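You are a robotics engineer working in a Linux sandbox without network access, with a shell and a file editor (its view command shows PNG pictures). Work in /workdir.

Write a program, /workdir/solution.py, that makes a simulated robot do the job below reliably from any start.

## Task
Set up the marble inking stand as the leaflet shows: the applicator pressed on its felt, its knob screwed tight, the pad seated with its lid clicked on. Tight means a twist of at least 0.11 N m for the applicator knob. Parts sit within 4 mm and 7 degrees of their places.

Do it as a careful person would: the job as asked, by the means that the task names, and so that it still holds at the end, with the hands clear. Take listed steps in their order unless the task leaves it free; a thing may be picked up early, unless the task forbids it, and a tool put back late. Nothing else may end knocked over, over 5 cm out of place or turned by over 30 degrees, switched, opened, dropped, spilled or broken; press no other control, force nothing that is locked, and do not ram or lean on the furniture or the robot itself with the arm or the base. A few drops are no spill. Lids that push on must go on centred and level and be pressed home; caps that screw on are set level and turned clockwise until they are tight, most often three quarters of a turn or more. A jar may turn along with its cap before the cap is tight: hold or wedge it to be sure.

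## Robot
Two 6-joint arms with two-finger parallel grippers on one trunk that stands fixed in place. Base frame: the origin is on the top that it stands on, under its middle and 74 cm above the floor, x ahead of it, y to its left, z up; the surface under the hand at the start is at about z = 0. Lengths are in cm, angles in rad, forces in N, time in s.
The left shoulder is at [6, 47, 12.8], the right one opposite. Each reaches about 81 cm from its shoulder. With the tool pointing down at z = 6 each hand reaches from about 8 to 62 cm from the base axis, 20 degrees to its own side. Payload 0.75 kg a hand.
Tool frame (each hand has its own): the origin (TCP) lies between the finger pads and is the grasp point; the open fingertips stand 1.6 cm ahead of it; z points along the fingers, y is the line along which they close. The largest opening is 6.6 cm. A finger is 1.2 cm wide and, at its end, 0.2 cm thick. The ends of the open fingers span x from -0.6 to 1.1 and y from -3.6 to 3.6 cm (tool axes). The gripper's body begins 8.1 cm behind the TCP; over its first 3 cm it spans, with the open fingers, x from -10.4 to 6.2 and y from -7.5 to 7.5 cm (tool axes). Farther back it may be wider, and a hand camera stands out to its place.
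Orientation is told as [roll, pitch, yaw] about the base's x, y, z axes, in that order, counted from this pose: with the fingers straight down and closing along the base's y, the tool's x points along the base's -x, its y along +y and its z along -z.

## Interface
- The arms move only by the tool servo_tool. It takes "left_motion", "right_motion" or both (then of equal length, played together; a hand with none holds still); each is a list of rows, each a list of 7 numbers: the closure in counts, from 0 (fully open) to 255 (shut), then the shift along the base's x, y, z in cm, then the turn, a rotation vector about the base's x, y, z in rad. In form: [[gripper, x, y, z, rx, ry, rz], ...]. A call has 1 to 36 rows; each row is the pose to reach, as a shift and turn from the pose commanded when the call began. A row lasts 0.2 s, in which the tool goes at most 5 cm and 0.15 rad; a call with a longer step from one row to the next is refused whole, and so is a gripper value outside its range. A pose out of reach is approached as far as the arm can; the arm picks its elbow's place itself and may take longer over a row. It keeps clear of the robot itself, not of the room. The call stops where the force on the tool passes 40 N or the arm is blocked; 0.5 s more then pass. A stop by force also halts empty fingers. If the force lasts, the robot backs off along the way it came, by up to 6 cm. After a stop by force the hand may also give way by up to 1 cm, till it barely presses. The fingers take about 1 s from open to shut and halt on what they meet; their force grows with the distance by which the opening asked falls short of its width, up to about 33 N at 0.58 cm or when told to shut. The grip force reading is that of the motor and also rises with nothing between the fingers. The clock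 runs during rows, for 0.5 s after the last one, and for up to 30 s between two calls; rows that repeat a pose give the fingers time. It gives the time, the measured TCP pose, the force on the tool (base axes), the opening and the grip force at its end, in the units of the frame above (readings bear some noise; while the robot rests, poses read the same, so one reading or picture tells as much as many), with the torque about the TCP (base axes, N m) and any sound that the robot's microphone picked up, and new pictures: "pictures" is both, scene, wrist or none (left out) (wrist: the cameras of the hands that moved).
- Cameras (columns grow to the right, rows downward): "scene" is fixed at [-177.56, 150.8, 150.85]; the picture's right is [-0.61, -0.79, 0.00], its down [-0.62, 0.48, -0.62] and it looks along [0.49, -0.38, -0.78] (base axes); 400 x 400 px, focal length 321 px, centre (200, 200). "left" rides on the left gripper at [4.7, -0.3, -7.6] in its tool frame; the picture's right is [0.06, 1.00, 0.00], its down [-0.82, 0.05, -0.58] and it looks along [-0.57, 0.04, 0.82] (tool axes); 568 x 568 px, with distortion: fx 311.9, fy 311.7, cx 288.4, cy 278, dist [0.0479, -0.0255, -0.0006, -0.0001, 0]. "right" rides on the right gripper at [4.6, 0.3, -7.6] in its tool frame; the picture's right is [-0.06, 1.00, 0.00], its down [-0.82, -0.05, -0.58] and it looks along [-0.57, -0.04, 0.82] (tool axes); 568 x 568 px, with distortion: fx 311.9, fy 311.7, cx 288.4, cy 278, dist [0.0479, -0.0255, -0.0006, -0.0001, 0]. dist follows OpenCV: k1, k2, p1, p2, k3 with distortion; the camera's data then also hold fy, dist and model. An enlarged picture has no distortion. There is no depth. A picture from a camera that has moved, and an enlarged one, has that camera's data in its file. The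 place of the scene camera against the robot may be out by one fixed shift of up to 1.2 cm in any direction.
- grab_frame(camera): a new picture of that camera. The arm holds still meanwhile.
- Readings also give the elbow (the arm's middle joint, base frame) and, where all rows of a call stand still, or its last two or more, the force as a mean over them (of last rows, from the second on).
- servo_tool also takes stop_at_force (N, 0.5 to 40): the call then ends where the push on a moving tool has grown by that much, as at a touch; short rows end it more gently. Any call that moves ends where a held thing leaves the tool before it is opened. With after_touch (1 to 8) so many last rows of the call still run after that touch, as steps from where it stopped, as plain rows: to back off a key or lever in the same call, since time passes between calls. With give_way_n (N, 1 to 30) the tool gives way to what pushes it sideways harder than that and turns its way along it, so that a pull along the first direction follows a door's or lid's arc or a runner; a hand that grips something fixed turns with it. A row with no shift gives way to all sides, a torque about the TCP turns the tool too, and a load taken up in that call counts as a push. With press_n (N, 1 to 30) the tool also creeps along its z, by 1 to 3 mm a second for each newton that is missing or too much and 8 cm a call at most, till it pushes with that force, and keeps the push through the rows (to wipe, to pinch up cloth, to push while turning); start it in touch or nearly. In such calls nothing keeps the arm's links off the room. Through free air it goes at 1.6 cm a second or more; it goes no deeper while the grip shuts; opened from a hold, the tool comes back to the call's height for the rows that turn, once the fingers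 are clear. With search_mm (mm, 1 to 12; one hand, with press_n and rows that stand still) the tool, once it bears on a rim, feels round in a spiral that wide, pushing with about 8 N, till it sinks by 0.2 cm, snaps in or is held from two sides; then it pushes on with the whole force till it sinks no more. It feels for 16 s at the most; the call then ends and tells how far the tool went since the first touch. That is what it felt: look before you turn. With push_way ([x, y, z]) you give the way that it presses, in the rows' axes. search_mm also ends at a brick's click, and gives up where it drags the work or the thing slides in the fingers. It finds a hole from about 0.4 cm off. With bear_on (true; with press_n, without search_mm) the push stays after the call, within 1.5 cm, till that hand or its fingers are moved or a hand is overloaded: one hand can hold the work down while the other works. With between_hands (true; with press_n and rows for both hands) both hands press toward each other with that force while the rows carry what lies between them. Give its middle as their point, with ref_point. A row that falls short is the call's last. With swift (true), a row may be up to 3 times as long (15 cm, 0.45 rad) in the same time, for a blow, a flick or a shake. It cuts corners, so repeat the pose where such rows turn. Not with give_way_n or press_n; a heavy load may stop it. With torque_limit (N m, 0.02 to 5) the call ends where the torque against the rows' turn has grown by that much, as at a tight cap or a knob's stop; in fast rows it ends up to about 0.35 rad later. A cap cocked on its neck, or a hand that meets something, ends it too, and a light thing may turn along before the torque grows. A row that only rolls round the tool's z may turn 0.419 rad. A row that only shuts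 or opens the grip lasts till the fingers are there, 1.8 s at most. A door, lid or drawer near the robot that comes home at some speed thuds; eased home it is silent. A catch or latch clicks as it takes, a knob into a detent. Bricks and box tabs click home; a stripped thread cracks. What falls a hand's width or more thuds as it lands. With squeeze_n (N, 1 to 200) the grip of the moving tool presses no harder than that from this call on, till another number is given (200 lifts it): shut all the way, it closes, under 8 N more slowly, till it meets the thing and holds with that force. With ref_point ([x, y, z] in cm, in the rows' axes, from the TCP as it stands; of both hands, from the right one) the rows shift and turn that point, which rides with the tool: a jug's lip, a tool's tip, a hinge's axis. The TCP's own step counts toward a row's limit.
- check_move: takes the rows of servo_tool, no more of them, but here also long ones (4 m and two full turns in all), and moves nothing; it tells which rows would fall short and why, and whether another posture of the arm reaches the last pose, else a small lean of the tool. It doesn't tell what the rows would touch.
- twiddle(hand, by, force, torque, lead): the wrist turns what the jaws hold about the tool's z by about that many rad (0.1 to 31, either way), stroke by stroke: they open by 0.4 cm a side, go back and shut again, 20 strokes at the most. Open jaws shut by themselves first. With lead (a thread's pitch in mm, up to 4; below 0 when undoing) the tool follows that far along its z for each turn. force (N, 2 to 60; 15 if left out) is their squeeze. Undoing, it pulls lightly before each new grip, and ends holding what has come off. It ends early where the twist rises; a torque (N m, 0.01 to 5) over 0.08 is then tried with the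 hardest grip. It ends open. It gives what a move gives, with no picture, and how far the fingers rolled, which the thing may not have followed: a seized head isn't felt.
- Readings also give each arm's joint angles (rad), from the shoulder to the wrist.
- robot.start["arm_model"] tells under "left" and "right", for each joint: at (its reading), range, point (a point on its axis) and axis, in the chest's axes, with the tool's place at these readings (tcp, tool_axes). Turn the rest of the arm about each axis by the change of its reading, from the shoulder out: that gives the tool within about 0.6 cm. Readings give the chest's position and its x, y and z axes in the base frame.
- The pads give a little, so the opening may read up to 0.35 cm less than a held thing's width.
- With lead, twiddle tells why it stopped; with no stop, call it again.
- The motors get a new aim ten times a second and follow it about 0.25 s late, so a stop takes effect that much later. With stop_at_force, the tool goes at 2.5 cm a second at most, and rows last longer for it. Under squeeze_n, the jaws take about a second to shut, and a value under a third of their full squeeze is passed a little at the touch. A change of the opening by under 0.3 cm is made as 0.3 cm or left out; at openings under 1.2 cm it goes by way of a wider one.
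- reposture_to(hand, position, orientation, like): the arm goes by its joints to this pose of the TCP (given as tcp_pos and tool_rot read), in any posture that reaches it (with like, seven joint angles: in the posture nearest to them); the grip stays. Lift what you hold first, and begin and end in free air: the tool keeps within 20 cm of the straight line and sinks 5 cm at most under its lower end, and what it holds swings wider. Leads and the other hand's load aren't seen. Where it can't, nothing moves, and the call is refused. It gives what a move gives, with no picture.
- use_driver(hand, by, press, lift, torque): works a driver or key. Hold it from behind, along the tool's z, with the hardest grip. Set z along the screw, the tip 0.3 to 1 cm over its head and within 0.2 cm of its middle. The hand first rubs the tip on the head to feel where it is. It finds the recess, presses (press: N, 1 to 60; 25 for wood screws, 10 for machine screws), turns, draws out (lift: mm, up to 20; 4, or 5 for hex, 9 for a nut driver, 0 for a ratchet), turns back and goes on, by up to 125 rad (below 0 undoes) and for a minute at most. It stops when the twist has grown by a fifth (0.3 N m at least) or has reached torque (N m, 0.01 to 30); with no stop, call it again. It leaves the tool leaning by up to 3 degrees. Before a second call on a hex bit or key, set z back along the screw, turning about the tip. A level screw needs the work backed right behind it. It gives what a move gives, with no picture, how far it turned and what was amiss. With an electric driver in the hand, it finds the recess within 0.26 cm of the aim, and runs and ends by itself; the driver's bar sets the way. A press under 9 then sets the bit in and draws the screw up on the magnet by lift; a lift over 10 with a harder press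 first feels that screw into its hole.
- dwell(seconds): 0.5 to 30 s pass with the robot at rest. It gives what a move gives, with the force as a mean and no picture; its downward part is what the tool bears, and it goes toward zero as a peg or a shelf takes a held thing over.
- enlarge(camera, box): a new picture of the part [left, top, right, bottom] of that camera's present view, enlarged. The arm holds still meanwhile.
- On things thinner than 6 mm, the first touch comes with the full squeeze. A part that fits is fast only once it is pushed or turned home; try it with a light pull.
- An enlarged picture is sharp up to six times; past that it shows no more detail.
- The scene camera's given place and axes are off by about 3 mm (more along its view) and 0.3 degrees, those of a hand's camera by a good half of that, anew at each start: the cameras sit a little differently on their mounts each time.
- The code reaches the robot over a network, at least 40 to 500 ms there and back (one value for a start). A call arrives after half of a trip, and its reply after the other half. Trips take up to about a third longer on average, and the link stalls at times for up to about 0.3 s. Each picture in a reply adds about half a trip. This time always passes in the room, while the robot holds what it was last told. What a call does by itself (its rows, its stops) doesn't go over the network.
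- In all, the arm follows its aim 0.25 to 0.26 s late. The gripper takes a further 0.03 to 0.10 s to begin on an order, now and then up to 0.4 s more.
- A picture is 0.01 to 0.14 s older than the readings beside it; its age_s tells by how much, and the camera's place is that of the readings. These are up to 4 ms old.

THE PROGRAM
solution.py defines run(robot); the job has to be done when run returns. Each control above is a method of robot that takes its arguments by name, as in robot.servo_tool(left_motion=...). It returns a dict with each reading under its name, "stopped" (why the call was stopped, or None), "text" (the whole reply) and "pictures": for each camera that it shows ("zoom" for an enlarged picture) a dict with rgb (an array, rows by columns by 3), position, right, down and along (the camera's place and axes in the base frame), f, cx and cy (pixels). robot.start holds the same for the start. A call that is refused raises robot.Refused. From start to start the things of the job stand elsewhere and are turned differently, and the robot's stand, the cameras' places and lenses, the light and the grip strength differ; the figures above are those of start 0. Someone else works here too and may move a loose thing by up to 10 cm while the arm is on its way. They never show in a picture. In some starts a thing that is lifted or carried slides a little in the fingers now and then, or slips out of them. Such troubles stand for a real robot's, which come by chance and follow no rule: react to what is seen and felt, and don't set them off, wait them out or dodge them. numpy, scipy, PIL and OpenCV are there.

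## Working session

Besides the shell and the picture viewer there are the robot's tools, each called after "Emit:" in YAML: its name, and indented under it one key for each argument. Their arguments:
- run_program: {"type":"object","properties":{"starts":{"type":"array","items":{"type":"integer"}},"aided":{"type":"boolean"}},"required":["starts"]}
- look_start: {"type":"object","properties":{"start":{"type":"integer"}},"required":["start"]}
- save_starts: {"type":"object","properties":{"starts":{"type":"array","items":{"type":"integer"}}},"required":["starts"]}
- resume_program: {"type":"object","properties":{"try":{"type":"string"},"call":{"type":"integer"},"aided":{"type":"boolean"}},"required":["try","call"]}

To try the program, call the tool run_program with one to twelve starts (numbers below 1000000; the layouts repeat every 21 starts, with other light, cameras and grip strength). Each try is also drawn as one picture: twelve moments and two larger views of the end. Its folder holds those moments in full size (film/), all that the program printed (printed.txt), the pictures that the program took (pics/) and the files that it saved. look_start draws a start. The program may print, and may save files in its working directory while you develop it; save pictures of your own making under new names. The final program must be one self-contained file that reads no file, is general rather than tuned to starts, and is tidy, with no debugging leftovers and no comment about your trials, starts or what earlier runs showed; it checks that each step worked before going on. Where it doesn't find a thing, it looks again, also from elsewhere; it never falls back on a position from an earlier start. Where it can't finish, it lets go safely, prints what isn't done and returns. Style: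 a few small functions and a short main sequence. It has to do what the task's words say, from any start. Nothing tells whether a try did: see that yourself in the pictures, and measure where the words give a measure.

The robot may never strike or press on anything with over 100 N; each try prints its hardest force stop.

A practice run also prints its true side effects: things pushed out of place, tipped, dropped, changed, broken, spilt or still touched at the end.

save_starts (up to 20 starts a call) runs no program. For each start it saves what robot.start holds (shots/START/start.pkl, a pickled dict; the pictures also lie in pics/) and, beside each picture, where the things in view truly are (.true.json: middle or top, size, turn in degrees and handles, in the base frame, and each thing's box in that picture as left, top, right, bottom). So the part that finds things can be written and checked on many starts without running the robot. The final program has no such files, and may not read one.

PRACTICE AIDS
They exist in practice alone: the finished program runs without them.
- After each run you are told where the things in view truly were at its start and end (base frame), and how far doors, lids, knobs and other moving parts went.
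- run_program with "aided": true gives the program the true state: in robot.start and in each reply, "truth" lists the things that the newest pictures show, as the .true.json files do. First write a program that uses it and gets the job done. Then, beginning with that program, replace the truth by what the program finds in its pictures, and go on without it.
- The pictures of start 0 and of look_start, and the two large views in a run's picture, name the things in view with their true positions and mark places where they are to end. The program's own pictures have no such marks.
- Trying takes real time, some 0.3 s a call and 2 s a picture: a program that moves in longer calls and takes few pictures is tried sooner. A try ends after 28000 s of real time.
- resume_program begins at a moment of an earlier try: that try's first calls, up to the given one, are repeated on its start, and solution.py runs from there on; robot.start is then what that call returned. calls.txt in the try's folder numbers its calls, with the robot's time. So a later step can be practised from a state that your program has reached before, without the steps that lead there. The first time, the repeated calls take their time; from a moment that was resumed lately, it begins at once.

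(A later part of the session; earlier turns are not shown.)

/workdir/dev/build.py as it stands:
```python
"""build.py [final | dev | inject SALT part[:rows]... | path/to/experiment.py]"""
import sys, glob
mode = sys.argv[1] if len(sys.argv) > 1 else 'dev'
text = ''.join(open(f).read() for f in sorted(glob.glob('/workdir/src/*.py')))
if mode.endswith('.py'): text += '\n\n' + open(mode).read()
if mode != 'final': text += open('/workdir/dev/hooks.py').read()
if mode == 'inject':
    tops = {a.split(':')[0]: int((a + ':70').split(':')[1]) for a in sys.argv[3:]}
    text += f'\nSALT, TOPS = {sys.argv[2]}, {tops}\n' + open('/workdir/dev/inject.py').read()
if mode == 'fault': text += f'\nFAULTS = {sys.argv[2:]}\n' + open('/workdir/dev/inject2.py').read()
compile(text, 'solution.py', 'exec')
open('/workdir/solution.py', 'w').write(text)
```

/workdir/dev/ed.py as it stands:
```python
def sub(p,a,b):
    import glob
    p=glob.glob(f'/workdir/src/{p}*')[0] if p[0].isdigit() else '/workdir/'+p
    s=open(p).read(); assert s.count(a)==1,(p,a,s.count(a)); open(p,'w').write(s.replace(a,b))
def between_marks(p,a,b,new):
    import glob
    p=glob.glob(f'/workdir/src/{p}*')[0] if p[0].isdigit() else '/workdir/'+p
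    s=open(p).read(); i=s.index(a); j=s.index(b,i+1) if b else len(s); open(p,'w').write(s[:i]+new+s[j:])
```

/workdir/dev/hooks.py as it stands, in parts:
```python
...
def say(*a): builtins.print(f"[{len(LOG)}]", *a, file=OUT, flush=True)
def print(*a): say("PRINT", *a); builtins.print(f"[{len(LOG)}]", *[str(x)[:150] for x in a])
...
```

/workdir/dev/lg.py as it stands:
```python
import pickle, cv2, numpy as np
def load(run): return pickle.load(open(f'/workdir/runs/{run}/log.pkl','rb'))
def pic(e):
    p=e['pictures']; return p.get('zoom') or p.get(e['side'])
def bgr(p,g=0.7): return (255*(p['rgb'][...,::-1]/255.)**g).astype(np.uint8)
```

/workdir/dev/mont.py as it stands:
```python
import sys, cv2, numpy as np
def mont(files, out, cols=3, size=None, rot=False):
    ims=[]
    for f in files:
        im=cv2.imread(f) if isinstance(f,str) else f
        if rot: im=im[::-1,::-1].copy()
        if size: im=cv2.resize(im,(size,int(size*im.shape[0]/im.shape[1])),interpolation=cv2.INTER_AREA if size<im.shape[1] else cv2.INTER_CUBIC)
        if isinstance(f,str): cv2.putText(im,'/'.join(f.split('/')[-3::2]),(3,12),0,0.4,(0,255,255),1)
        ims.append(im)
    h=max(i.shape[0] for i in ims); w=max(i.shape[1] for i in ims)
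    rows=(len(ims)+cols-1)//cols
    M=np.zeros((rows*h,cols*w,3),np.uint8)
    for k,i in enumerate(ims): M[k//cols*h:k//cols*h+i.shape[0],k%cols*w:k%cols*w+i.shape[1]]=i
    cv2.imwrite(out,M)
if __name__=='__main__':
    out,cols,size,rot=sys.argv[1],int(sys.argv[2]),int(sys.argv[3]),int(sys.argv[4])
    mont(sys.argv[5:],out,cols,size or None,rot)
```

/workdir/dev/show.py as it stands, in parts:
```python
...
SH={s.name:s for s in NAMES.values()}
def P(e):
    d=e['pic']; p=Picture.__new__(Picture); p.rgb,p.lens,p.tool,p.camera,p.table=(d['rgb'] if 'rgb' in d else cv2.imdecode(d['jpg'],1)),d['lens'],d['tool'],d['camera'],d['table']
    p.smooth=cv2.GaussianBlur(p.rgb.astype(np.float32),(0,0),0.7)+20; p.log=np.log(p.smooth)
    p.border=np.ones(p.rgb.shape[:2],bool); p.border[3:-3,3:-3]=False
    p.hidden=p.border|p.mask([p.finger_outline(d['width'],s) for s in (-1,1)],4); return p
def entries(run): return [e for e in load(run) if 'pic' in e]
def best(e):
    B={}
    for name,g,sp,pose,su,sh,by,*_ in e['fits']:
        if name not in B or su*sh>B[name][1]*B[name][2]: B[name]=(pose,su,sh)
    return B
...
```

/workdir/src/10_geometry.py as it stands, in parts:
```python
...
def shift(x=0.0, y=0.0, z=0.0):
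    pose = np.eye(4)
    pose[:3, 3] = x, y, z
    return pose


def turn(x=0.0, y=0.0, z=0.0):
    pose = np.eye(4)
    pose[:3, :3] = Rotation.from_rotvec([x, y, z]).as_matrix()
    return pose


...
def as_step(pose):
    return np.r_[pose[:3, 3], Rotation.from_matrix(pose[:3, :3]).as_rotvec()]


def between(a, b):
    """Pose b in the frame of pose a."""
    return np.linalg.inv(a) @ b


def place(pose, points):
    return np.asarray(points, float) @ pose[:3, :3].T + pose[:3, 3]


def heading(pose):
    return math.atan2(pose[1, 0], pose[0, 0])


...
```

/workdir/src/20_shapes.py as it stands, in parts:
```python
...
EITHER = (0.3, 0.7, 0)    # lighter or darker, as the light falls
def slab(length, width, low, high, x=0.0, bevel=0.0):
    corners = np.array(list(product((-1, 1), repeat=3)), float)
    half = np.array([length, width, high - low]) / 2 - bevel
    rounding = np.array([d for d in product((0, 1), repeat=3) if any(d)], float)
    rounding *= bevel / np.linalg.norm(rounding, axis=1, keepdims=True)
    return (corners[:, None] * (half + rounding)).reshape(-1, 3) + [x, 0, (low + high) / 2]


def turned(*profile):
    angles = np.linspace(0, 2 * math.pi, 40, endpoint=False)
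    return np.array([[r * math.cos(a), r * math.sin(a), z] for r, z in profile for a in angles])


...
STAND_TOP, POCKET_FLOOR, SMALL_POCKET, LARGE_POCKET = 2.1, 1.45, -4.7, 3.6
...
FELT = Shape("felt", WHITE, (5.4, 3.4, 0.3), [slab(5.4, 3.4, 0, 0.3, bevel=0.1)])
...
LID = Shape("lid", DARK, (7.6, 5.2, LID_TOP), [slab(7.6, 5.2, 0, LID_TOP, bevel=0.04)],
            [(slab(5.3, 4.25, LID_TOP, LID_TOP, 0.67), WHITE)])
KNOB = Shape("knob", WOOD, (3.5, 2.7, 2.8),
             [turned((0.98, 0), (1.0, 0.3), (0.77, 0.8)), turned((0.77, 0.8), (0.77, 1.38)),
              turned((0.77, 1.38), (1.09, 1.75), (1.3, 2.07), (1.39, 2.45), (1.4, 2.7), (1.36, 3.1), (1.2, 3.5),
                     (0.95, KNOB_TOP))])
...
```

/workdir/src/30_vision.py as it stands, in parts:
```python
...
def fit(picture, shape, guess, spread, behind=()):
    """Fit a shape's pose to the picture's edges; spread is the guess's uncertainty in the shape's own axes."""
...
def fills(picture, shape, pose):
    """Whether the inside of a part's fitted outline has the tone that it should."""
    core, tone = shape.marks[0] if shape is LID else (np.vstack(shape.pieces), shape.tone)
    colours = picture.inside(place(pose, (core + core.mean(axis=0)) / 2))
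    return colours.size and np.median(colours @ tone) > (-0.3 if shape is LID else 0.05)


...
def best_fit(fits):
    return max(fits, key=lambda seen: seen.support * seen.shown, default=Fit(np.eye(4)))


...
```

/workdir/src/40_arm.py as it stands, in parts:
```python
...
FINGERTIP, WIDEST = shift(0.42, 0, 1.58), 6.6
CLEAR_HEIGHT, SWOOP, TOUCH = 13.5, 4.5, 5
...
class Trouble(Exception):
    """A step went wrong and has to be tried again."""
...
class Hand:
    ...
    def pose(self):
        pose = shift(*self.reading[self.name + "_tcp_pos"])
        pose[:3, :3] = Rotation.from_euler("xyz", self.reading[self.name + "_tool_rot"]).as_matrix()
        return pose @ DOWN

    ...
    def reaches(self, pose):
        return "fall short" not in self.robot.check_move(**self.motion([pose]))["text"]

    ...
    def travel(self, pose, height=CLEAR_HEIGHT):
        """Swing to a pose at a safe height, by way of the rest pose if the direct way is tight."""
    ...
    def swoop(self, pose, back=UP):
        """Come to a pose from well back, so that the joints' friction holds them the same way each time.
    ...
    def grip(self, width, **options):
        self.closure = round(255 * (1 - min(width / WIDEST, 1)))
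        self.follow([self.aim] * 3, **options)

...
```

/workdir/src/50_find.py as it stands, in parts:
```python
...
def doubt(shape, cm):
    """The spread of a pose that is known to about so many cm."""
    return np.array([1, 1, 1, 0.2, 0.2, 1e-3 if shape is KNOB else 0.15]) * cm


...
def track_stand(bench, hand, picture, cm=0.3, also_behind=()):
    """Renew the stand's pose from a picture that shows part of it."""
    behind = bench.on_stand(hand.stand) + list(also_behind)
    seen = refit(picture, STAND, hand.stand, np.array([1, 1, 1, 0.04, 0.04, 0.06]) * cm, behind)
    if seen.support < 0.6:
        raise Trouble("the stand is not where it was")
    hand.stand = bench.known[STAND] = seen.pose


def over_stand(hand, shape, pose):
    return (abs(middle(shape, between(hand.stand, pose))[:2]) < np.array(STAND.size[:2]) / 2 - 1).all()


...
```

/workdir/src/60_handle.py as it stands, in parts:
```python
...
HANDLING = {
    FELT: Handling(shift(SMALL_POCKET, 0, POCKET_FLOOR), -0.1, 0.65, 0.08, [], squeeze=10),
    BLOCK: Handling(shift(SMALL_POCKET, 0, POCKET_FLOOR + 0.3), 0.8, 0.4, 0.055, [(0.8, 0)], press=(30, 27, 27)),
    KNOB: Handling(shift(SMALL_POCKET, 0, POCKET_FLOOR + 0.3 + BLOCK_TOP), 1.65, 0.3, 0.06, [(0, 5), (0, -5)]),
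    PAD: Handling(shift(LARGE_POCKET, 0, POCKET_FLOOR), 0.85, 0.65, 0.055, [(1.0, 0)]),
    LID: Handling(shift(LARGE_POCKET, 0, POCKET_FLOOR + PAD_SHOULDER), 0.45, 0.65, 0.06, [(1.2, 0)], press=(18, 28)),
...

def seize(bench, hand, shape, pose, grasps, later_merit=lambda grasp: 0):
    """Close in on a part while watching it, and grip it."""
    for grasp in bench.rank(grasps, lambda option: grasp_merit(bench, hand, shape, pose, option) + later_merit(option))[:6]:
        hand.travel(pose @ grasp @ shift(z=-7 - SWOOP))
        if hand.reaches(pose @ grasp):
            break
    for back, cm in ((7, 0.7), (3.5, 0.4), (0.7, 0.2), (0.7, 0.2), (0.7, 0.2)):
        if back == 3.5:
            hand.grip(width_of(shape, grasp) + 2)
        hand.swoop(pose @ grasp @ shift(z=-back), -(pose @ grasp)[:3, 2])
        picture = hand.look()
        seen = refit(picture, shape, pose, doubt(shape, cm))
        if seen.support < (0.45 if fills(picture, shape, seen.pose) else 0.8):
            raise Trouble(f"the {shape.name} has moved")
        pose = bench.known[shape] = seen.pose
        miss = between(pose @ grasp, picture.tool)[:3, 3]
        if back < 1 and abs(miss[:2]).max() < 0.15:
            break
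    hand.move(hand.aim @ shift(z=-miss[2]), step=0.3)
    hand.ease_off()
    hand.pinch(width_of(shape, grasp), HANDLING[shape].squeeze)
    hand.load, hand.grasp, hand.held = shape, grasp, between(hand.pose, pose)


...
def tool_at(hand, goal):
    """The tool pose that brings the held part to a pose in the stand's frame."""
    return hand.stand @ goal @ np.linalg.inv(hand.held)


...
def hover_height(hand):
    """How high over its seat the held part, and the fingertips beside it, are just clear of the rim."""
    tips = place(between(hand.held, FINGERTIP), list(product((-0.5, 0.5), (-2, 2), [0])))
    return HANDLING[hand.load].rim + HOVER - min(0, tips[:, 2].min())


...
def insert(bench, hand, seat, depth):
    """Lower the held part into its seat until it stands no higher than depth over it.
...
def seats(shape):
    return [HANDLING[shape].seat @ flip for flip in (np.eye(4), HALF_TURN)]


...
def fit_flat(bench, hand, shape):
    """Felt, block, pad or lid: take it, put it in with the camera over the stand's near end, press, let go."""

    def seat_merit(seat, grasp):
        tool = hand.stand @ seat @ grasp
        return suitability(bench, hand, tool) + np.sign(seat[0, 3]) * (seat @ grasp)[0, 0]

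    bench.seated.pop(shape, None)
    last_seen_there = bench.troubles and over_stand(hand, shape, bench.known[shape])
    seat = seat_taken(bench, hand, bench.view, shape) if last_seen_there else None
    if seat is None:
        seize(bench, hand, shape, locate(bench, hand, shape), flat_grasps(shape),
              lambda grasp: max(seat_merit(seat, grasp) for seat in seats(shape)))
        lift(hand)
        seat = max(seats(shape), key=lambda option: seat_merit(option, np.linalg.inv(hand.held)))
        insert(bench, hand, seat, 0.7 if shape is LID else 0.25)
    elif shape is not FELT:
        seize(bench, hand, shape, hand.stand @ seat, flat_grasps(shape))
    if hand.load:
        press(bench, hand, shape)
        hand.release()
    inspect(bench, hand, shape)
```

View /tmp/m.png

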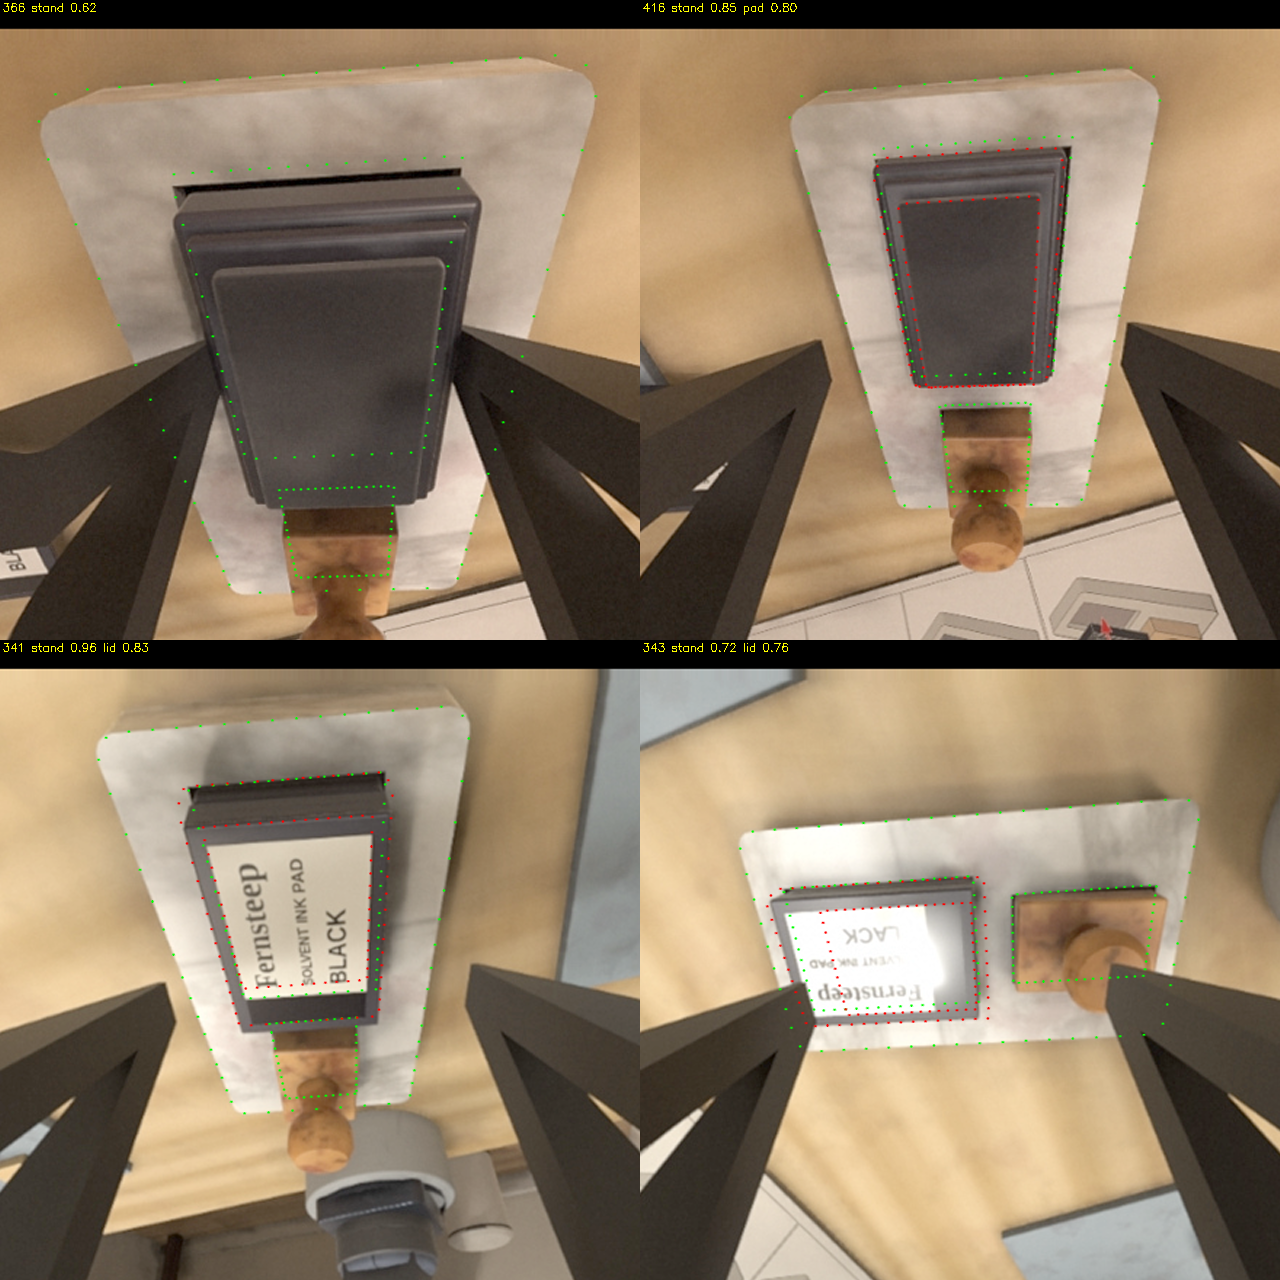

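```bash
cd /workdir
cat dev/dv.py | head -30; cat dev/seat.py; cat dev/acc.py | head -30
```

```text
import sys, glob, pickle, os, time
sys.path.insert(0,'/workdir/dev')
for _f in sorted(glob.glob('/workdir/src/*.py')): exec(compile(open(_f).read(), _f, 'exec'))
from lg import load, pic, bgr
from mont import mont
np.set_printoptions(precision=2,suppress=True,linewidth=200)
NAMES={'white blending felt':FELT,'applicator block':BLOCK,'applicator knob':KNOB,'small solvent pad':PAD,'solvent pad lid':LID,'marble inking stand':STAND}
RUNS={s:(f'009_start{s}' if s<10 and s!=2 else f'010_start{s}') for s in range(20)}
def tool_of(e,side=None):
    side=side or e['side']; T=shift(*e[side+'_tcp_pos']); T[:3,:3]=Rotation.from_euler('xyz',e[side+'_tool_rot']).as_matrix(); return T@DOWN
def picture_of(e,mount=np.zeros(3)): return Picture(pic(e),tool_of(e),e[e['side']+'_gripper_width'],mount)
def truth_pose(t):
    T=shift(*t['centre'])@turn(z=math.radians(t['yaw']))
    if 'knob' in t['name'] and t['tilt']>45: T=T@turn(y=math.radians(t['tilt']))
    return T@shift(z=-t['size'][2]/2)
def overlay(p,things,crop=None,size=300,gamma=0.7):
    im=(255*(p.rgb[...,::-1]/255.)**gamma).astype(np.uint8)
    if crop is None:
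        q=np.vstack([p.pixels(place(things[0][1],c)) for c in things[0][0].pieces]); c=(q.min(0)+q.max(0))/2; h=(q.max(0)-q.min(0)).max()/2+14
    else: c,h=np.array(crop[:2],float),crop[2]
    k=size/(2*h); M=np.array([[k,0,size/2-k*c[0]],[0,k,size/2-k*c[1]]])
    im=cv2.warpAffine(im,M,(size,size),flags=cv2.INTER_CUBIC)
    for j,(sh,T) in enumerate(things):
        for u in p.pixels(place(T,outline(p,sh,T)[0]))[::2]:
            cv2.circle(im,tuple(int(x) for x in np.clip((M@[*u,1])*16,-1e5,1e5)),10,[(0,255,0),(0,0,255),(255,0,255),(255,255,0)][j%4],-1,cv2.LINE_AA,4)
    return im
def label(im,s): cv2.putText(im,s,(2,11),0,0.38,(0,0,0),3); cv2.putText(im,s,(2,11),0,0.38,(0,255,255),1); return im
"""seat.py: replay inspections; also with the stand's pose shifted, as made-up negatives"""
import sys; sys.path.insert(0,'/workdir/dev')
from ds import *
for v in sys.argv[1:]: exec(open(f'/tmp/{v}.py').read(),dv.__dict__)
class B: seated={}
class H: pass
rows={}
for e in get():
    if e['by']!='inspect': continue
    names=[f[0] for f in e['fits'] if f[0] not in('stand','knob')]; st=logged(e,'stand')
    if not names or not st: continue
    sh=SH[names[-1]]; p=P(e); t,s=e['truth'].get(sh.name),e['truth'].get('stand')
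    tr='?'
    if t and s:
        q=turn(z=-math.radians(s['yaw']))[:3,:3]@(np.array(t['centre'])-[*s['centre'][:2],0])-[0,0,t['size'][2]/2]-HANDLING[sh].seat[:3,3]
        tr='ok' if np.linalg.norm(q[:2])<0.3 and q[2]<0.2 and t['tilt']<4 else 'BAD'+str((q*10).round().astype(int).tolist())+str(t['tilt'])
    res=''
    for d in ((0,0,0),(0.55,0,-0.3),(-0.55,0,-0.3),(0,0.5,-0.3),(0,-0.5,-0.3)):
        H.stand=st[3]@shift(*d); res+='Y' if dv.seat_taken(B,H,p,sh) is not None else '-'
    rows.setdefault(sh.name,[]).append((e['run'][:3]+e['run'][9:],e['n'],tr,res))
for k,v in rows.items():
    print(k,len(v),[x for x in v if not(x[2]=='ok' and x[3]=='Y----')])
"""acc.py SHAPE VARIANT...: replay the in-hand and stand fits of logged line-ups and compare with the truth"""
import sys; sys.path.insert(0,'/workdir/dev')
from show import *
import dv
def data(name):
    try: return pickle.load(open(f'/tmp/acc_{name}.pkl','rb'))
    except FileNotFoundError: pass
    D=[]
    for run in sorted(os.listdir('/workdir/runs')):
        if run[:3]<'020' or not os.path.exists(f'/workdir/runs/{run}/events.pkl') or run=='022_start9' and name=='lid': continue
        ev={e['n']:e for e in pickle.load(open(f'/workdir/runs/{run}/events.pkl','rb')) if e['shape']==name and e['kind']=='line_up' and e['truth'] is not None}
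        seq=[(e['by'],{k:e[k] for k in ('pic','n','fits','held')},ev.get(e['n'])) for e in entries(run) if e.get('load')==name and (e['by']=='check_hold' or e['n'] in ev)]
        if ev: D.append((run,seq[:12]))
    pickle.dump(D,open(f'/tmp/acc_{name}.pkl','wb')); return D
def evaluate(name):
    sh=SH[name]; A=[]; SU=[]
    for run,seq in data(name):
        held=None; E=[]; su=[]
        for by,e,ev in seq:
            p=P(e)
            if by=='check_hold':
                r=dv.hold_fit(p,sh,e['held'] if held is None else held,0.3 if held is None else 0.2); held=between(p.tool,r.pose); su.append(r.support)
            elif held is not None and ev['truth'][2]<14 and ev['truth'][4]<3:
                f=max((f for f in e['fits'] if f[0]=='stand'),key=lambda f:f[4]*f[5])
                behind=[(SH[n],T) for n,T in f[7][:-1]]+[(sh,p.tool@held)] if len(f)>7 else [(sh,p.tool@held)]
                s=dv.refit(p,STAND,f[3],np.array([1,1,1,0.04,0.04,0.06])*0.3,behind).pose
                est=as_step(between(s@HANDLING[sh].seat,p.tool@held))[:3]*10; sg=np.sign(between(s,p.tool)[0,0])
                E.append((est-ev['truth'][:3])*[sg,sg,1])
        if E: m=np.median(E,0); A.append(m); SU+=su; print('  ',run,m.round(1),len(E),'su',np.array(su[:4]),'tips',(between(held,FINGERTIP)[:3,3]*10).round(1),'rot',np.degrees([held[1,0],held[1,2]]).round(1))
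    A=np.array(A); print('mean',A.mean(0),'sd',A.std(0),'su',np.mean(SU).round(2),np.min(SU).round(2),flush=True)
```

```bash
cd /workdir && cat > dev/trk.py <<'E'
"""trk.py VARIANT...: replay the stand fits of logged line-ups (runs 042+) and compare with the truth"""
import sys; sys.path.insert(0,'/workdir/dev')
from show import *
import dv
def data():
    try: return pickle.load(open('/tmp/trk.pkl','rb'))
    except FileNotFoundError: pass
    D=[]
    for run in sorted(os.listdir('/workdir/runs')):
        if run[:3]<'042' or not os.path.exists(f'/workdir/runs/{run}/events.pkl'): continue
        ev={e['n']:e for e in pickle.load(open(f'/workdir/runs/{run}/events.pkl','rb')) if e['kind'] in('line_up','insert') and e['truth'] is not None}
        seen={}
        for e in entries(run):
            if e['n'] in ev and e.get('load'):
                seen[e['load']]=seen.get(e['load'],0)+1
                if seen[e['load']] in (1,2,3): D.append((run,{k:e[k] for k in ('pic','n','fits','held','load')},ev[e['n']]))
    pickle.dump(D,open('/tmp/trk.pkl','wb')); return D
for v in sys.argv[1:]:
    if v!='now': exec(open(f'/tmp/{v}.py').read(),dv.__dict__)
    R={}; t0=time.time(); bad=[]
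    for run,e,ev in data():
        p=P(e); f=[f for f in e['fits'] if f[0]=='stand'][0]; sh=SH[e['load']]
        s=dv.refit(p,dv.STAND,f[1],f[2],[(SH[n],T) for n,T in f[7]])
        est=as_step(between(s.pose@HANDLING[sh].seat,p.tool@e['held']))[:3]*10; sg=np.sign(between(s.pose,p.tool)[0,0])
        err=(est-ev['truth'][:3])*[sg,sg,1]; R.setdefault(sh.name,[]).append([*err,s.support])
        if s.support<0.72 or abs(err[:2]).max()>2.2: bad.append(f"{run[9:]}:{e['n']}{sh.name[0]}{s.support:.2f}")
    print(v,round(time.time()-t0),'s',' '.join(bad))
    for k,a in R.items(): a=np.array(a); print('  ',k,len(a),'mean',a.mean(0),'sd',a.std(0)[:3],'min su',a[:,3].min().round(2),flush=True)
E
cat > /tmp/vA.py <<'E'
def refit(picture, shape, guess, spread, behind=()):
    fits = [fit(picture, shape, guess, spread, behind)]
    if fits[0].support < 0.9:
        fits.append(fit(picture, shape, guess, np.array(spread) / 4, behind))
    if best_fit(fits).support < 0.75:
        steps = [picture.camera[:3, :2] @ step for step in product((-1.5, 0, 1.5), repeat=2) if any(step)]
        fits += [fit(picture, shape, shift(*step) @ guess, np.maximum(spread, (0.5, 0.5, 0.5, 0, 0, 0)), behind)
                 for step in steps]
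    return best_fit(fits)
E
cat > /tmp/vB.py <<'E'
def _ring(z): return np.vstack([turned((0.8, z)) + [8 * a, 4 * b, 0] for a in (-1, 1) for b in (-1, 1)])
STAND = replace(STAND, marks=STAND.marks + [(_ring(0), EITHER)])
E
python3 dev/trk.py now vA
```

```text
now 24 s 110:291p0.64 110:293p0.62 113:96b0.65 215:366p0.62 215:368p0.60 221:105b0.85
   felt 82 mean [-0.39 -0.08 -0.3   0.97] sd [0.4  0.51 0.97] min su 0.86
   block 93 mean [-0.8  -0.21  0.05  0.92] sd [0.73 0.69 0.97] min su 0.65
   knob 90 mean [ 0.19 -0.02 -0.05  0.98] sd [0.53 0.73 0.55] min su 0.85
   pad 84 mean [-0.26  0.07 -0.28  0.91] sd [0.57 0.45 0.86] min su 0.6
   lid 84 mean [-0.17  0.08 -0.61  0.94] sd [0.42 0.38 0.66] min su 0.89
vA 27 s 110:291p0.64 110:293p0.62 215:368p0.61 221:105b0.85
   felt 82 mean [-0.39 -0.08 -0.3   0.97] sd [0.4  0.51 0.97] min su 0.86
   block 93 mean [-0.76 -0.21  0.05  0.92] sd [0.63 0.69 0.97] min su 0.83
   knob 90 mean [ 0.18 -0.02 -0.06  0.98] sd [0.54 0.73 0.55] min su 0.86
   pad 84 mean [-0.24  0.07 -0.28  0.91] sd [0.53 0.45 0.86] min su 0.61
   lid 84 mean [-0.17  0.07 -0.61  0.94] sd [0.42 0.39 0.66] min su 0.89
```

```bash
cd /workdir && python3 - <<'E'
import sys; sys.path.insert(0,'dev')
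from ed import *
sub('50', '''    seen = refit(picture, STAND, hand.stand, np.array([1, 1, 1, 0.04, 0.04, 0.06]) * cm, behind)
''', '''    spread = np.array([1, 1, 1, 0.04, 0.04, 0.06]) * cm
    seen = best_fit([refit(picture, STAND, hand.stand, spread, behind), fit(picture, STAND, hand.stand, spread / 4, behind)])
''')
sub('60', '''def seize(bench''', '''def levelled(hand, shape, pose):
    """The pose that a grasp goes by: a felt on the stand is taken level, at the height of its highest edge.

    If it hangs on the rim of its pocket, the shutting fingers then push it in.
    """
    if shape is not FELT or not over_stand(hand, shape, pose):
        return pose
    return shift(*pose[:2, 3], place(pose, shape.points)[:, 2].max() - shape.size[2]) @ turn(z=heading(pose))


def seize(bench''')
sub('60', '''        hand.travel(pose @ grasp @ shift(z=-7 - SWOOP))
        if hand.reaches(pose @ grasp):
''', '''        tool = levelled(hand, shape, pose) @ grasp
        hand.travel(tool @ shift(z=-7 - SWOOP))
        if hand.reaches(tool):
''')
sub('60', '''        hand.swoop(pose @ grasp @ shift(z=-back), -(pose @ grasp)[:3, 2])
''', '''        hand.swoop(tool @ shift(z=-back), -tool[:3, 2])
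''')
sub('60', '''        miss = between(pose @ grasp, picture.tool)[:3, 3]
''', '''        tool = levelled(hand, shape, pose) @ grasp
        miss = between(tool, picture.tool)[:3, 3]
''')
sub('60', '''    last_seen_there = bench.troubles and over_stand(hand, shape, bench.known[shape])
    seat = seat_taken(bench, hand, bench.view, shape) if last_seen_there else None
''', '''    maybe_there = bench.troubles and (shape is FELT or over_stand(hand, shape, bench.known[shape]))
    seat = seat_taken(bench, hand, bench.view, shape) if maybe_there else None
''')
E
cat > /tmp/felt_drop.py <<'E'
STEPS = STEPS[:1]
_insert0, DROPS = insert, []
def insert(bench, hand, seat, depth):
    _insert0(bench, hand, seat, depth)
    if not DROPS:
        k = int(hand.robot.start["pictures"]["scene"]["rgb"].sum()) % 10
        d = [(0, 0.35), (0, -0.4), (0.4, 0), (-0.45, 0), (0.35, 0.35), (-0.4, 0.4), (0, 0.9), (1.0, -0.3), (0, -1.5), (0.5, -0.6)][k]
        DROPS.append(d); say("DROP", d)
        hand.swoop(tool_at(hand, shift(*d, hover_height(hand) + 0.5) @ seat)); hand.grip(WIDEST)
        hand.closure = 255; raise Trouble(f"dropped {d}")
E
python3 dev/build.py /tmp/felt_drop.py
cat > dev/seat2.py <<'E'
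"""seat2.py VARIANT...: replay inspections of runs 042+; also with the stand's pose shifted, as made-up negatives"""
import sys; sys.path.insert(0,'/workdir/dev')
from show import *
import dv
class B: seated={}
class H: pass
def data():
    try: return pickle.load(open('/tmp/seat2.pkl','rb'))
    except FileNotFoundError: pass
    D=[]
    for run in sorted(os.listdir('/workdir/runs')):
        if run[:3]<'042' or not os.path.exists(f'/workdir/runs/{run}/events.pkl'): continue
        ev={e['n']:e for e in pickle.load(open(f'/workdir/runs/{run}/events.pkl','rb')) if e['kind']=='inspect' and e['truth'] is not None and e['shape']!='felt'}
        D+=[(run,{k:e[k] for k in ('pic','n','fits')},ev[e['n']]) for e in entries(run) if e['n'] in ev]
    pickle.dump(D,open('/tmp/seat2.pkl','wb')); return D
for v in sys.argv[1:]:
    if v!='now': exec(open(f'/tmp/{v}.py').read(),dv.__dict__)
    rows={}; M={}; _as=dv.as_step
    for run,e,ev in data():
        sh=SH[ev['shape']]; p=P(e); st=best(e)['stand'][0]; res=''
        for d in ((0,0,0),(0.55,0,-0.3),(-0.55,0,-0.3),(0,0.5,-0.3),(0,-0.5,-0.3)):
            H.stand=st@shift(*d); last=[]
            dv.as_step=lambda T:(last.append(_as(T)),last[-1])[1]
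            res+='Y' if dv.seat_taken(B,H,p,sh) is not None else '-'
            if not any(d): M.setdefault(sh.name,[]).append([np.linalg.norm(last[-1][:2])*10,last[-1][2]*10,np.degrees(np.linalg.norm(last[-1][3:]))])
        rows.setdefault(sh.name,[]).append((run[9:],e['n'],res))
    dv.as_step=_as
    for k,r in rows.items(): m=np.array(M[k]); print(v,k,len(r),'mean',m.mean(0),'p90',np.percentile(abs(m),90,axis=0),[x for x in r if x[2]!='Y----'],flush=True)
E
cat > /tmp/vS.py <<'E'
_seat_taken = seat_taken
def above_rim(shape):
    rim = STAND_TOP - HANDLING[shape].seat[2, 3]
    base = slab(*shape.size[:2], rim, shape.pieces[0][:, 2].max(), bevel=0.08)
    return replace(shape, pieces=[base] + shape.pieces[1:])
def seat_taken(bench, hand, picture, shape):
    cover = [(KNOB, hand.stand @ bench.seated.get(KNOB, HANDLING[KNOB].seat))] * (shape is not FELT)
    nudges = [shift(), shift(0.7, 0, 0.3), shift(-0.7, 0, 0.3), shift(0, 0.7, 0.3), shift(0, -0.7, 0.3)]
    seat, seen = max(((seat, fit(picture, above_rim(shape), hand.stand @ nudge @ seat, doubt(shape, 0.3), cover))
                      for seat, nudge in product(seats(shape)[:2 if shape is LID else 1], nudges)),
                     key=lambda option: option[1].support)
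    miss = as_step(between(hand.stand @ seat, seen.pose))
    square = np.linalg.norm(miss[:2]) < 0.3 and -0.8 < miss[2] < 0.5 and np.linalg.norm(miss[3:]) < 0.11
    return seat if square and seen.support > 0.6 and fills(picture, shape, seen.pose) else None
E
python3 dev/seat2.py now vS
```

```text
now block 61 mean [0.99 0.57 1.89] p90 [1.49 2.54 3.37] [('215', 208, '-----')]
now pad 32 mean [ 0.98 -0.52  2.84] p90 [1.81 1.83 3.99] [('110', 303, '--Y--'), ('110', 305, '-----'), ('122', 284, 'YY---'), ('215', 416, 'Y-Y--')]
now lid 30 mean [ 1.04 -0.76  0.69] p90 [1.36 1.22 1.09] [('217', 341, '-Y---'), ('217', 343, '-----')]
vS block 61 mean [1.18 0.73 2.01] p90 [1.58 2.52 3.77] [('111', 213, '-----'), ('215', 208, '-----')]
vS pad 32 mean [ 0.94 -0.91  2.32] p90 [1.5  2.27 3.75] [('215', 418, '-----')]
vS lid 30 mean [ 1.28 -0.46  1.94] p90 [1.6  1.53 3.93] [('112', 330, '-----'), ('122', 329, '--Y--')]
```

Emit:
run_program:
  starts: [301,302,303,304,305,306,307,308]
  aided: true

```text
start 301: the program ran to its end; ended at 241 s after 93 calls; force stops 0; side effects: none; picture: runs/045_start301/film.png
truly, at the start (base frame, cm): marble inking stand middle [17.5, -3.1, 1.1], turned -19.0 degrees; small solvent pad middle [19.1, -16.5, 2.0], turned -138.0 degrees; craft foil roll middle [68.0, -53.0, 7.5], turned 90.0 degrees; applicator parts board middle [15.0, 26.5, 0.8], turned -90.0 degrees; solvent pad board middle [18.9, -23.7, 0.4], turned -97.0 degrees
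truly, at the end (base frame, cm): marble inking stand middle [17.5, -3.1, 1.1], turned -19.0 degrees; white blending felt middle [13.0, -1.8, 1.6], turned -19.0 degrees; applicator block middle [26.7, 14.5, 1.5], turned -61.0 degrees; small solvent pad middle [19.1, -16.5, 2.0], turned -138.0 degrees; applicator knob middle [13.0, 34.0, 2.2], turned -5.0 degrees; solvent pad lid middle [28.5, -25.0, 1.4], turned -152.0 degrees; solvent pad board middle [18.9, -23.7, 0.4], turned -97.0 degrees; applicator parts board middle [15.0, 26.5, 0.8], turned -90.0 degrees; inking leaflet middle [45.7, 0.5, 13.3], turned -86.0 degrees
[36] felt: dropped (0, -0.4)
[58] felt: the fingers missed
[84] felt: the felt has moved
[93] The inking stand is set up.

start 302: the program ran to its end; ended at 687 s after 268 calls; force stops 0; side effects: none; picture: runs/045_start302/film.png
truly, at the start (base frame, cm): marble inking stand middle [18.8, 4.7, 1.1], turned -14.0 degrees; white blending felt middle [10.0, 20.8, 1.8], turned -78.0 degrees; applicator block middle [17.3, 26.2, 2.3], turned -62.0 degrees; small solvent pad middle [17.2, -18.1, 2.0], turned 56.0 degrees; applicator knob middle [12.9, 32.6, 2.2], turned 178.0 degrees; solvent pad lid middle [4.2, -18.6, 1.1], turned 132.0 degrees; craft foil roll middle [68.0, -53.0, 7.5], turned 90.0 degrees; applicator parts board middle [13.2, 26.1, 0.8], turned -78.0 degrees; solvent pad board middle [18.1, -19.1, 0.4], turned -59.0 degrees; blank tag carton middle [67.0, 48.0, 3.0], turned -98.0 degrees; inking leaflet middle [47.4, 1.0, 13.3], turned -100.0 degrees
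truly, at the end (base frame, cm): marble inking stand middle [18.8, 4.7, 1.1], turned -14.0 degrees; white blending felt middle [13.9, 6.0, 1.9], turned -14.0 degrees; applicator block middle [17.3, 26.2, 2.3], turned -62.0 degrees; small solvent pad middle [17.2, -18.1, 2.0], turned 56.0 degrees; applicator knob middle [12.9, 32.6, 2.2], turned 178.0 degrees; solvent pad lid middle [4.2, -18.6, 1.1], turned 132.0 degrees; applicator parts board middle [13.2, 26.1, 0.8], turned -78.0 degrees; solvent pad board middle [18.1, -19.1, 0.4], turned -59.0 degrees; inking leaflet middle [48.3, 0.5, 13.3], turned -97.0 degrees
[40] felt: dropped (-0.45, 0)
[66] felt: the fingers missed
[99] felt: the fingers missed
[130] felt: the fingers missed
[164] felt: the fingers missed
[195] felt: the fingers missed
[229] felt: the fingers missed
[263] felt: the fingers missed
[268] Not done: the felt laid in the small pocket

start 303: the program ran to its end; ended at 622 s after 225 calls; force stops 0; side effects: none; picture: runs/045_start303/film.png
truly, at the start (base frame, cm): marble inking stand middle [16.7, 1.9, 1.1], turned -49.0 degrees; white blending felt middle [20.8, -20.1, 1.8], turned 83.0 degrees; applicator block middle [24.1, -29.8, 2.3], turned 11.0 degrees; small solvent pad middle [26.8, 27.1, 2.0], turned 158.0 degrees; solvent pad lid middle [26.9, 16.0, 1.5], turned -1.0 degrees; solvent pad board middle [18.3, 23.3, 0.4], turned 90.0 degrees; applicator parts board middle [16.1, -24.1, 0.8], turned 83.0 degrees
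truly, at the end (base frame, cm): marble inking stand middle [16.7, 1.9, 1.1], turned -49.0 degrees; white blending felt middle [13.5, 4.6, 2.3], turned -49.0 degrees; applicator block middle [24.1, -29.8, 2.3], turned 11.0 degrees; small solvent pad middle [26.8, 27.1, 2.0], turned 158.0 degrees; solvent pad lid middle [26.9, 16.0, 1.5], turned -1.0 degrees; applicator parts board middle [16.1, -24.1, 0.8], turned 83.0 degrees; solvent pad board middle [18.3, 23.3, 0.4], turned 90.0 degrees; inking leaflet middle [-19.3, -1.4, 13.3], turned 86.0 degrees
[40] felt: dropped (0.5, -0.6)
[62] felt: the fingers missed
[92] felt: the fingers missed
[124] felt: the fingers missed
[153] felt: the fingers missed
[183] felt: the fingers missed
[209] felt: the felt has moved
[224] felt: the right arm has no room there
[225] Not done: the felt laid in the small pocket

start 304: the program ran to its end; ended at 740 s after 263 calls; force stops 0; side effects: none; picture: runs/045_start304/film.png
truly, at the start (base frame, cm): marble inking stand middle [19.9, 3.0, 1.1], turned -143.0 degrees; applicator block middle [6.6, 23.8, 1.9], turned 46.0 degrees; small solvent pad middle [4.5, -15.2, 1.6], turned -167.0 degrees; solvent pad lid middle [21.8, -21.7, 1.5], turned -145.0 degrees; craft foil roll middle [68.0, -53.0, 7.5], turned 90.0 degrees; solvent pad board middle [14.8, -27.1, 0.4], turned -104.0 degrees; applicator parts board middle [18.3, 25.1, 0.8], turned -89.0 degrees; inking leaflet middle [47.0, -8.8, 13.3], turned -106.0 degrees; blank tag carton middle [67.0, 48.0, 3.0], turned -98.0 degrees
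truly, at the end (base frame, cm): marble inking stand middle [19.9, 3.0, 1.1], turned -143.0 degrees; white blending felt middle [22.8, 5.6, 2.3], turned -142.0 degrees; applicator block middle [6.6, 23.8, 1.9], turned 46.0 degrees; small solvent pad middle [4.5, -15.2, 1.6], turned -167.0 degrees; solvent pad lid middle [21.8, -21.7, 1.5], turned -145.0 degrees; solvent pad board middle [14.8, -27.1, 0.4], turned -104.0 degrees; applicator parts board middle [18.3, 25.1, 0.8], turned -89.0 degrees; inking leaflet middle [49.5, -8.6, 13.3], turned -102.0 degrees
[38] felt: dropped (1.0, -0.3)
[58] felt: the fingers missed
[94] felt: the fingers missed
[129] felt: the fingers missed
[164] felt: the fingers missed
[198] felt: the left arm has no room there
[220] felt: the fingers missed
[257] felt: the fingers missed
[263] Not done: the felt laid in the small pocket

start 305: the program ran to its end; ended at 550 s after 218 calls; force stops 1, the hardest at 46 N; side effects: none; picture: runs/045_start305/film.png
truly, at the start (base frame, cm): marble inking stand middle [18.8, 0.4, 1.1], turned 41.0 degrees; applicator block middle [2.6, 22.4, 1.5], turned -76.0 degrees; small solvent pad middle [13.7, -24.1, 2.0], turned 113.0 degrees; solvent pad lid middle [27.7, -20.6, 0.7], turned -25.0 degrees; craft foil roll middle [68.0, -53.0, 7.5], turned 90.0 degrees; applicator parts board middle [16.6, 22.3, 0.8], turned -85.0 degrees; solvent pad board middle [10.4, -24.9, 0.4], turned -86.0 degrees; inking leaflet middle [45.2, -5.4, 13.3], turned -94.0 degrees
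truly, at the end (base frame, cm): marble inking stand middle [18.8, 0.4, 1.1], turned 41.0 degrees; white blending felt middle [14.6, -2.6, 2.3], turned 41.0 degrees; applicator block middle [2.6, 22.4, 1.5], turned -76.0 degrees; small solvent pad middle [13.7, -24.1, 2.0], turned 113.0 degrees; applicator knob middle [17.5, 29.6, 2.2], turned -109.0 degrees; solvent pad lid middle [27.2, -13.6, 0.7], turned -31.0 degrees; applicator parts board middle [16.6, 22.3, 0.8], turned -85.0 degrees; solvent pad board middle [10.4, -24.9, 0.4], turned -86.0 degrees; inking leaflet middle [45.2, -5.4, 13.3], turned -94.0 degrees
[36] felt: dropped (-0.4, 0.4)
[57] felt: the felt has moved
[80] felt: the right arm was stopped: stopped in row 5 (right hand): the force on the tool passed its limit at 46 N (the readings are from after the stop);
[100] felt: the fingers missed
[134] felt: the fingers missed
[168] felt: the fingers missed
[193] felt: the felt has moved
[213] felt: the fingers missed
[218] Not done: the felt laid in the small pocket

start 306: the program ran to its end; ended at 726 s after 269 calls; force stops 0; side effects: none; picture: runs/045_start306/film.png
truly, at the start (base frame, cm): marble inking stand middle [16.8, -2.8, 1.1], turned -90.0 degrees; applicator block middle [22.9, 12.6, 1.5], turned -151.0 degrees; small solvent pad middle [21.9, -20.2, 1.2], turned 151.0 degrees; solvent pad lid middle [-3.3, -21.9, 1.5], turned -19.0 degrees; craft foil roll middle [63.0, -58.0, 7.5], turned 90.0 degrees; blank tag carton middle [62.0, 43.0, 3.0], turned -98.0 degrees; inking leaflet middle [43.5, -4.7, 13.3], turned -99.0 degrees
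truly, at the end (base frame, cm): marble inking stand middle [16.7, -2.7, 1.1], turned -90.0 degrees; white blending felt middle [16.5, 0.9, 2.0], turned -90.0 degrees; applicator block middle [22.9, 12.6, 1.5], turned -151.0 degrees; small solvent pad middle [21.9, -20.2, 1.2], turned 151.0 degrees; applicator knob middle [3.7, 29.2, 2.2], turned 169.0 degrees; solvent pad lid middle [-3.3, -21.9, 1.5], turned -19.0 degrees; solvent pad board middle [4.3, -26.6, 0.4], turned -92.0 degrees; applicator parts board middle [7.8, 19.9, 0.8], turned -95.0 degrees; inking leaflet middle [44.1, -4.4, 13.3], turned -98.0 degrees; blank tag carton middle [62.0, 43.0, 3.0], turned -98.0 degrees
[38] felt: dropped (1.0, -0.3)
[58] felt: the fingers missed
[89] felt: the fingers missed
[125] felt: the fingers missed
[158] felt: the fingers missed
[193] felt: the fingers missed
[227] felt: the fingers missed
[263] felt: the fingers missed
[269] Not done: the felt laid in the small pocket

start 307: the program ran to its end; ended at 253 s after 95 calls; force stops 0; side effects: none; picture: runs/045_start307/film.png
truly, at the start (base frame, cm): marble inking stand middle [20.8, 3.3, 1.1], turned -145.0 degrees; applicator block middle [27.8, 26.3, 2.3], turned -62.0 degrees; small solvent pad middle [2.0, -28.2, 2.0], turned -117.0 degrees; solvent pad lid middle [20.6, -15.8, 1.2], turned -178.0 degrees; inking leaflet middle [48.4, 5.7, 13.3], turned -108.0 degrees; applicator parts board middle [19.4, 24.7, 0.8], turned -87.0 degrees; solvent pad board middle [9.4, -23.7, 0.4], turned -112.0 degrees; blank tag carton middle [67.0, 48.0, 3.0], turned -98.0 degrees
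truly, at the end (base frame, cm): marble inking stand middle [20.8, 3.3, 1.1], turned -145.0 degrees; applicator block middle [27.8, 26.3, 2.3], turned -62.0 degrees; small solvent pad middle [2.0, -28.2, 2.0], turned -117.0 degrees; applicator knob middle [13.2, 27.2, 2.2], turned -123.0 degrees; solvent pad lid middle [20.6, -15.8, 1.2], turned -178.0 degrees; applicator parts board middle [19.4, 24.7, 0.8], turned -87.0 degrees; solvent pad board middle [9.4, -23.7, 0.4], turned -112.0 degrees; inking leaflet middle [48.4, 5.7, 13.3], turned -108.0 degrees
[38] felt: the left arm was stopped: stopped in row 3 (left hand): the held thing left the tool; the commanded pose is now the measured one
[53] felt: the felt is not to be found
[66] felt: the felt does not sit in its place
[78] felt: the felt is not to be found
[95] The inking stand is set up.

start 308: the program ran to its end; ended at 606 s after 199 calls; force stops 0; side effects: none; picture: runs/045_start308/film.png
truly, at the start (base frame, cm): marble inking stand middle [20.2, -1.1, 1.1], turned 3.0 degrees; applicator block middle [21.2, 17.3, 2.3], turned -122.0 degrees; small solvent pad middle [26.3, -35.9, 1.2], turned 78.0 degrees; applicator knob middle [20.6, 27.0, 2.2], turned -57.0 degrees; solvent pad lid middle [2.1, -18.8, 1.1], turned 116.0 degrees; craft foil roll middle [68.0, -53.0, 7.5], turned 90.0 degrees; applicator parts board middle [14.8, 25.4, 0.8], turned -86.0 degrees; inking leaflet middle [49.2, 11.6, 13.3], turned -93.0 degrees; solvent pad board middle [13.6, -23.8, 0.4], turned -100.0 degrees
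truly, at the end (base frame, cm): marble inking stand middle [20.2, -1.1, 1.1], turned 3.0 degrees; white blending felt middle [15.7, -0.9, 1.9], turned 3.0 degrees; applicator block middle [21.2, 17.3, 2.3], turned -122.0 degrees; small solvent pad middle [26.3, -35.9, 1.2], turned 78.0 degrees; solvent pad lid middle [2.1, -18.8, 1.1], turned 116.0 degrees; applicator parts board middle [14.8, 25.4, 0.8], turned -86.0 degrees; solvent pad board middle [13.6, -23.8, 0.4], turned -100.0 degrees; inking leaflet middle [49.2, 11.6, 13.3], turned -93.0 degrees; orange album tag middle [31.8, 35.1, -21.3], turned -90.0 degrees
[40] felt: dropped (0.35, 0.35)
[64] felt: the fingers missed
[84] felt: the right arm has no room there
[103] felt: the fingers missed
[122] felt: the felt is not to be found
[154] felt: the fingers missed
[182] felt: the felt is not to be found
[197] felt: the left arm has no room there
[199] Not done: the felt laid in the small pocket
```

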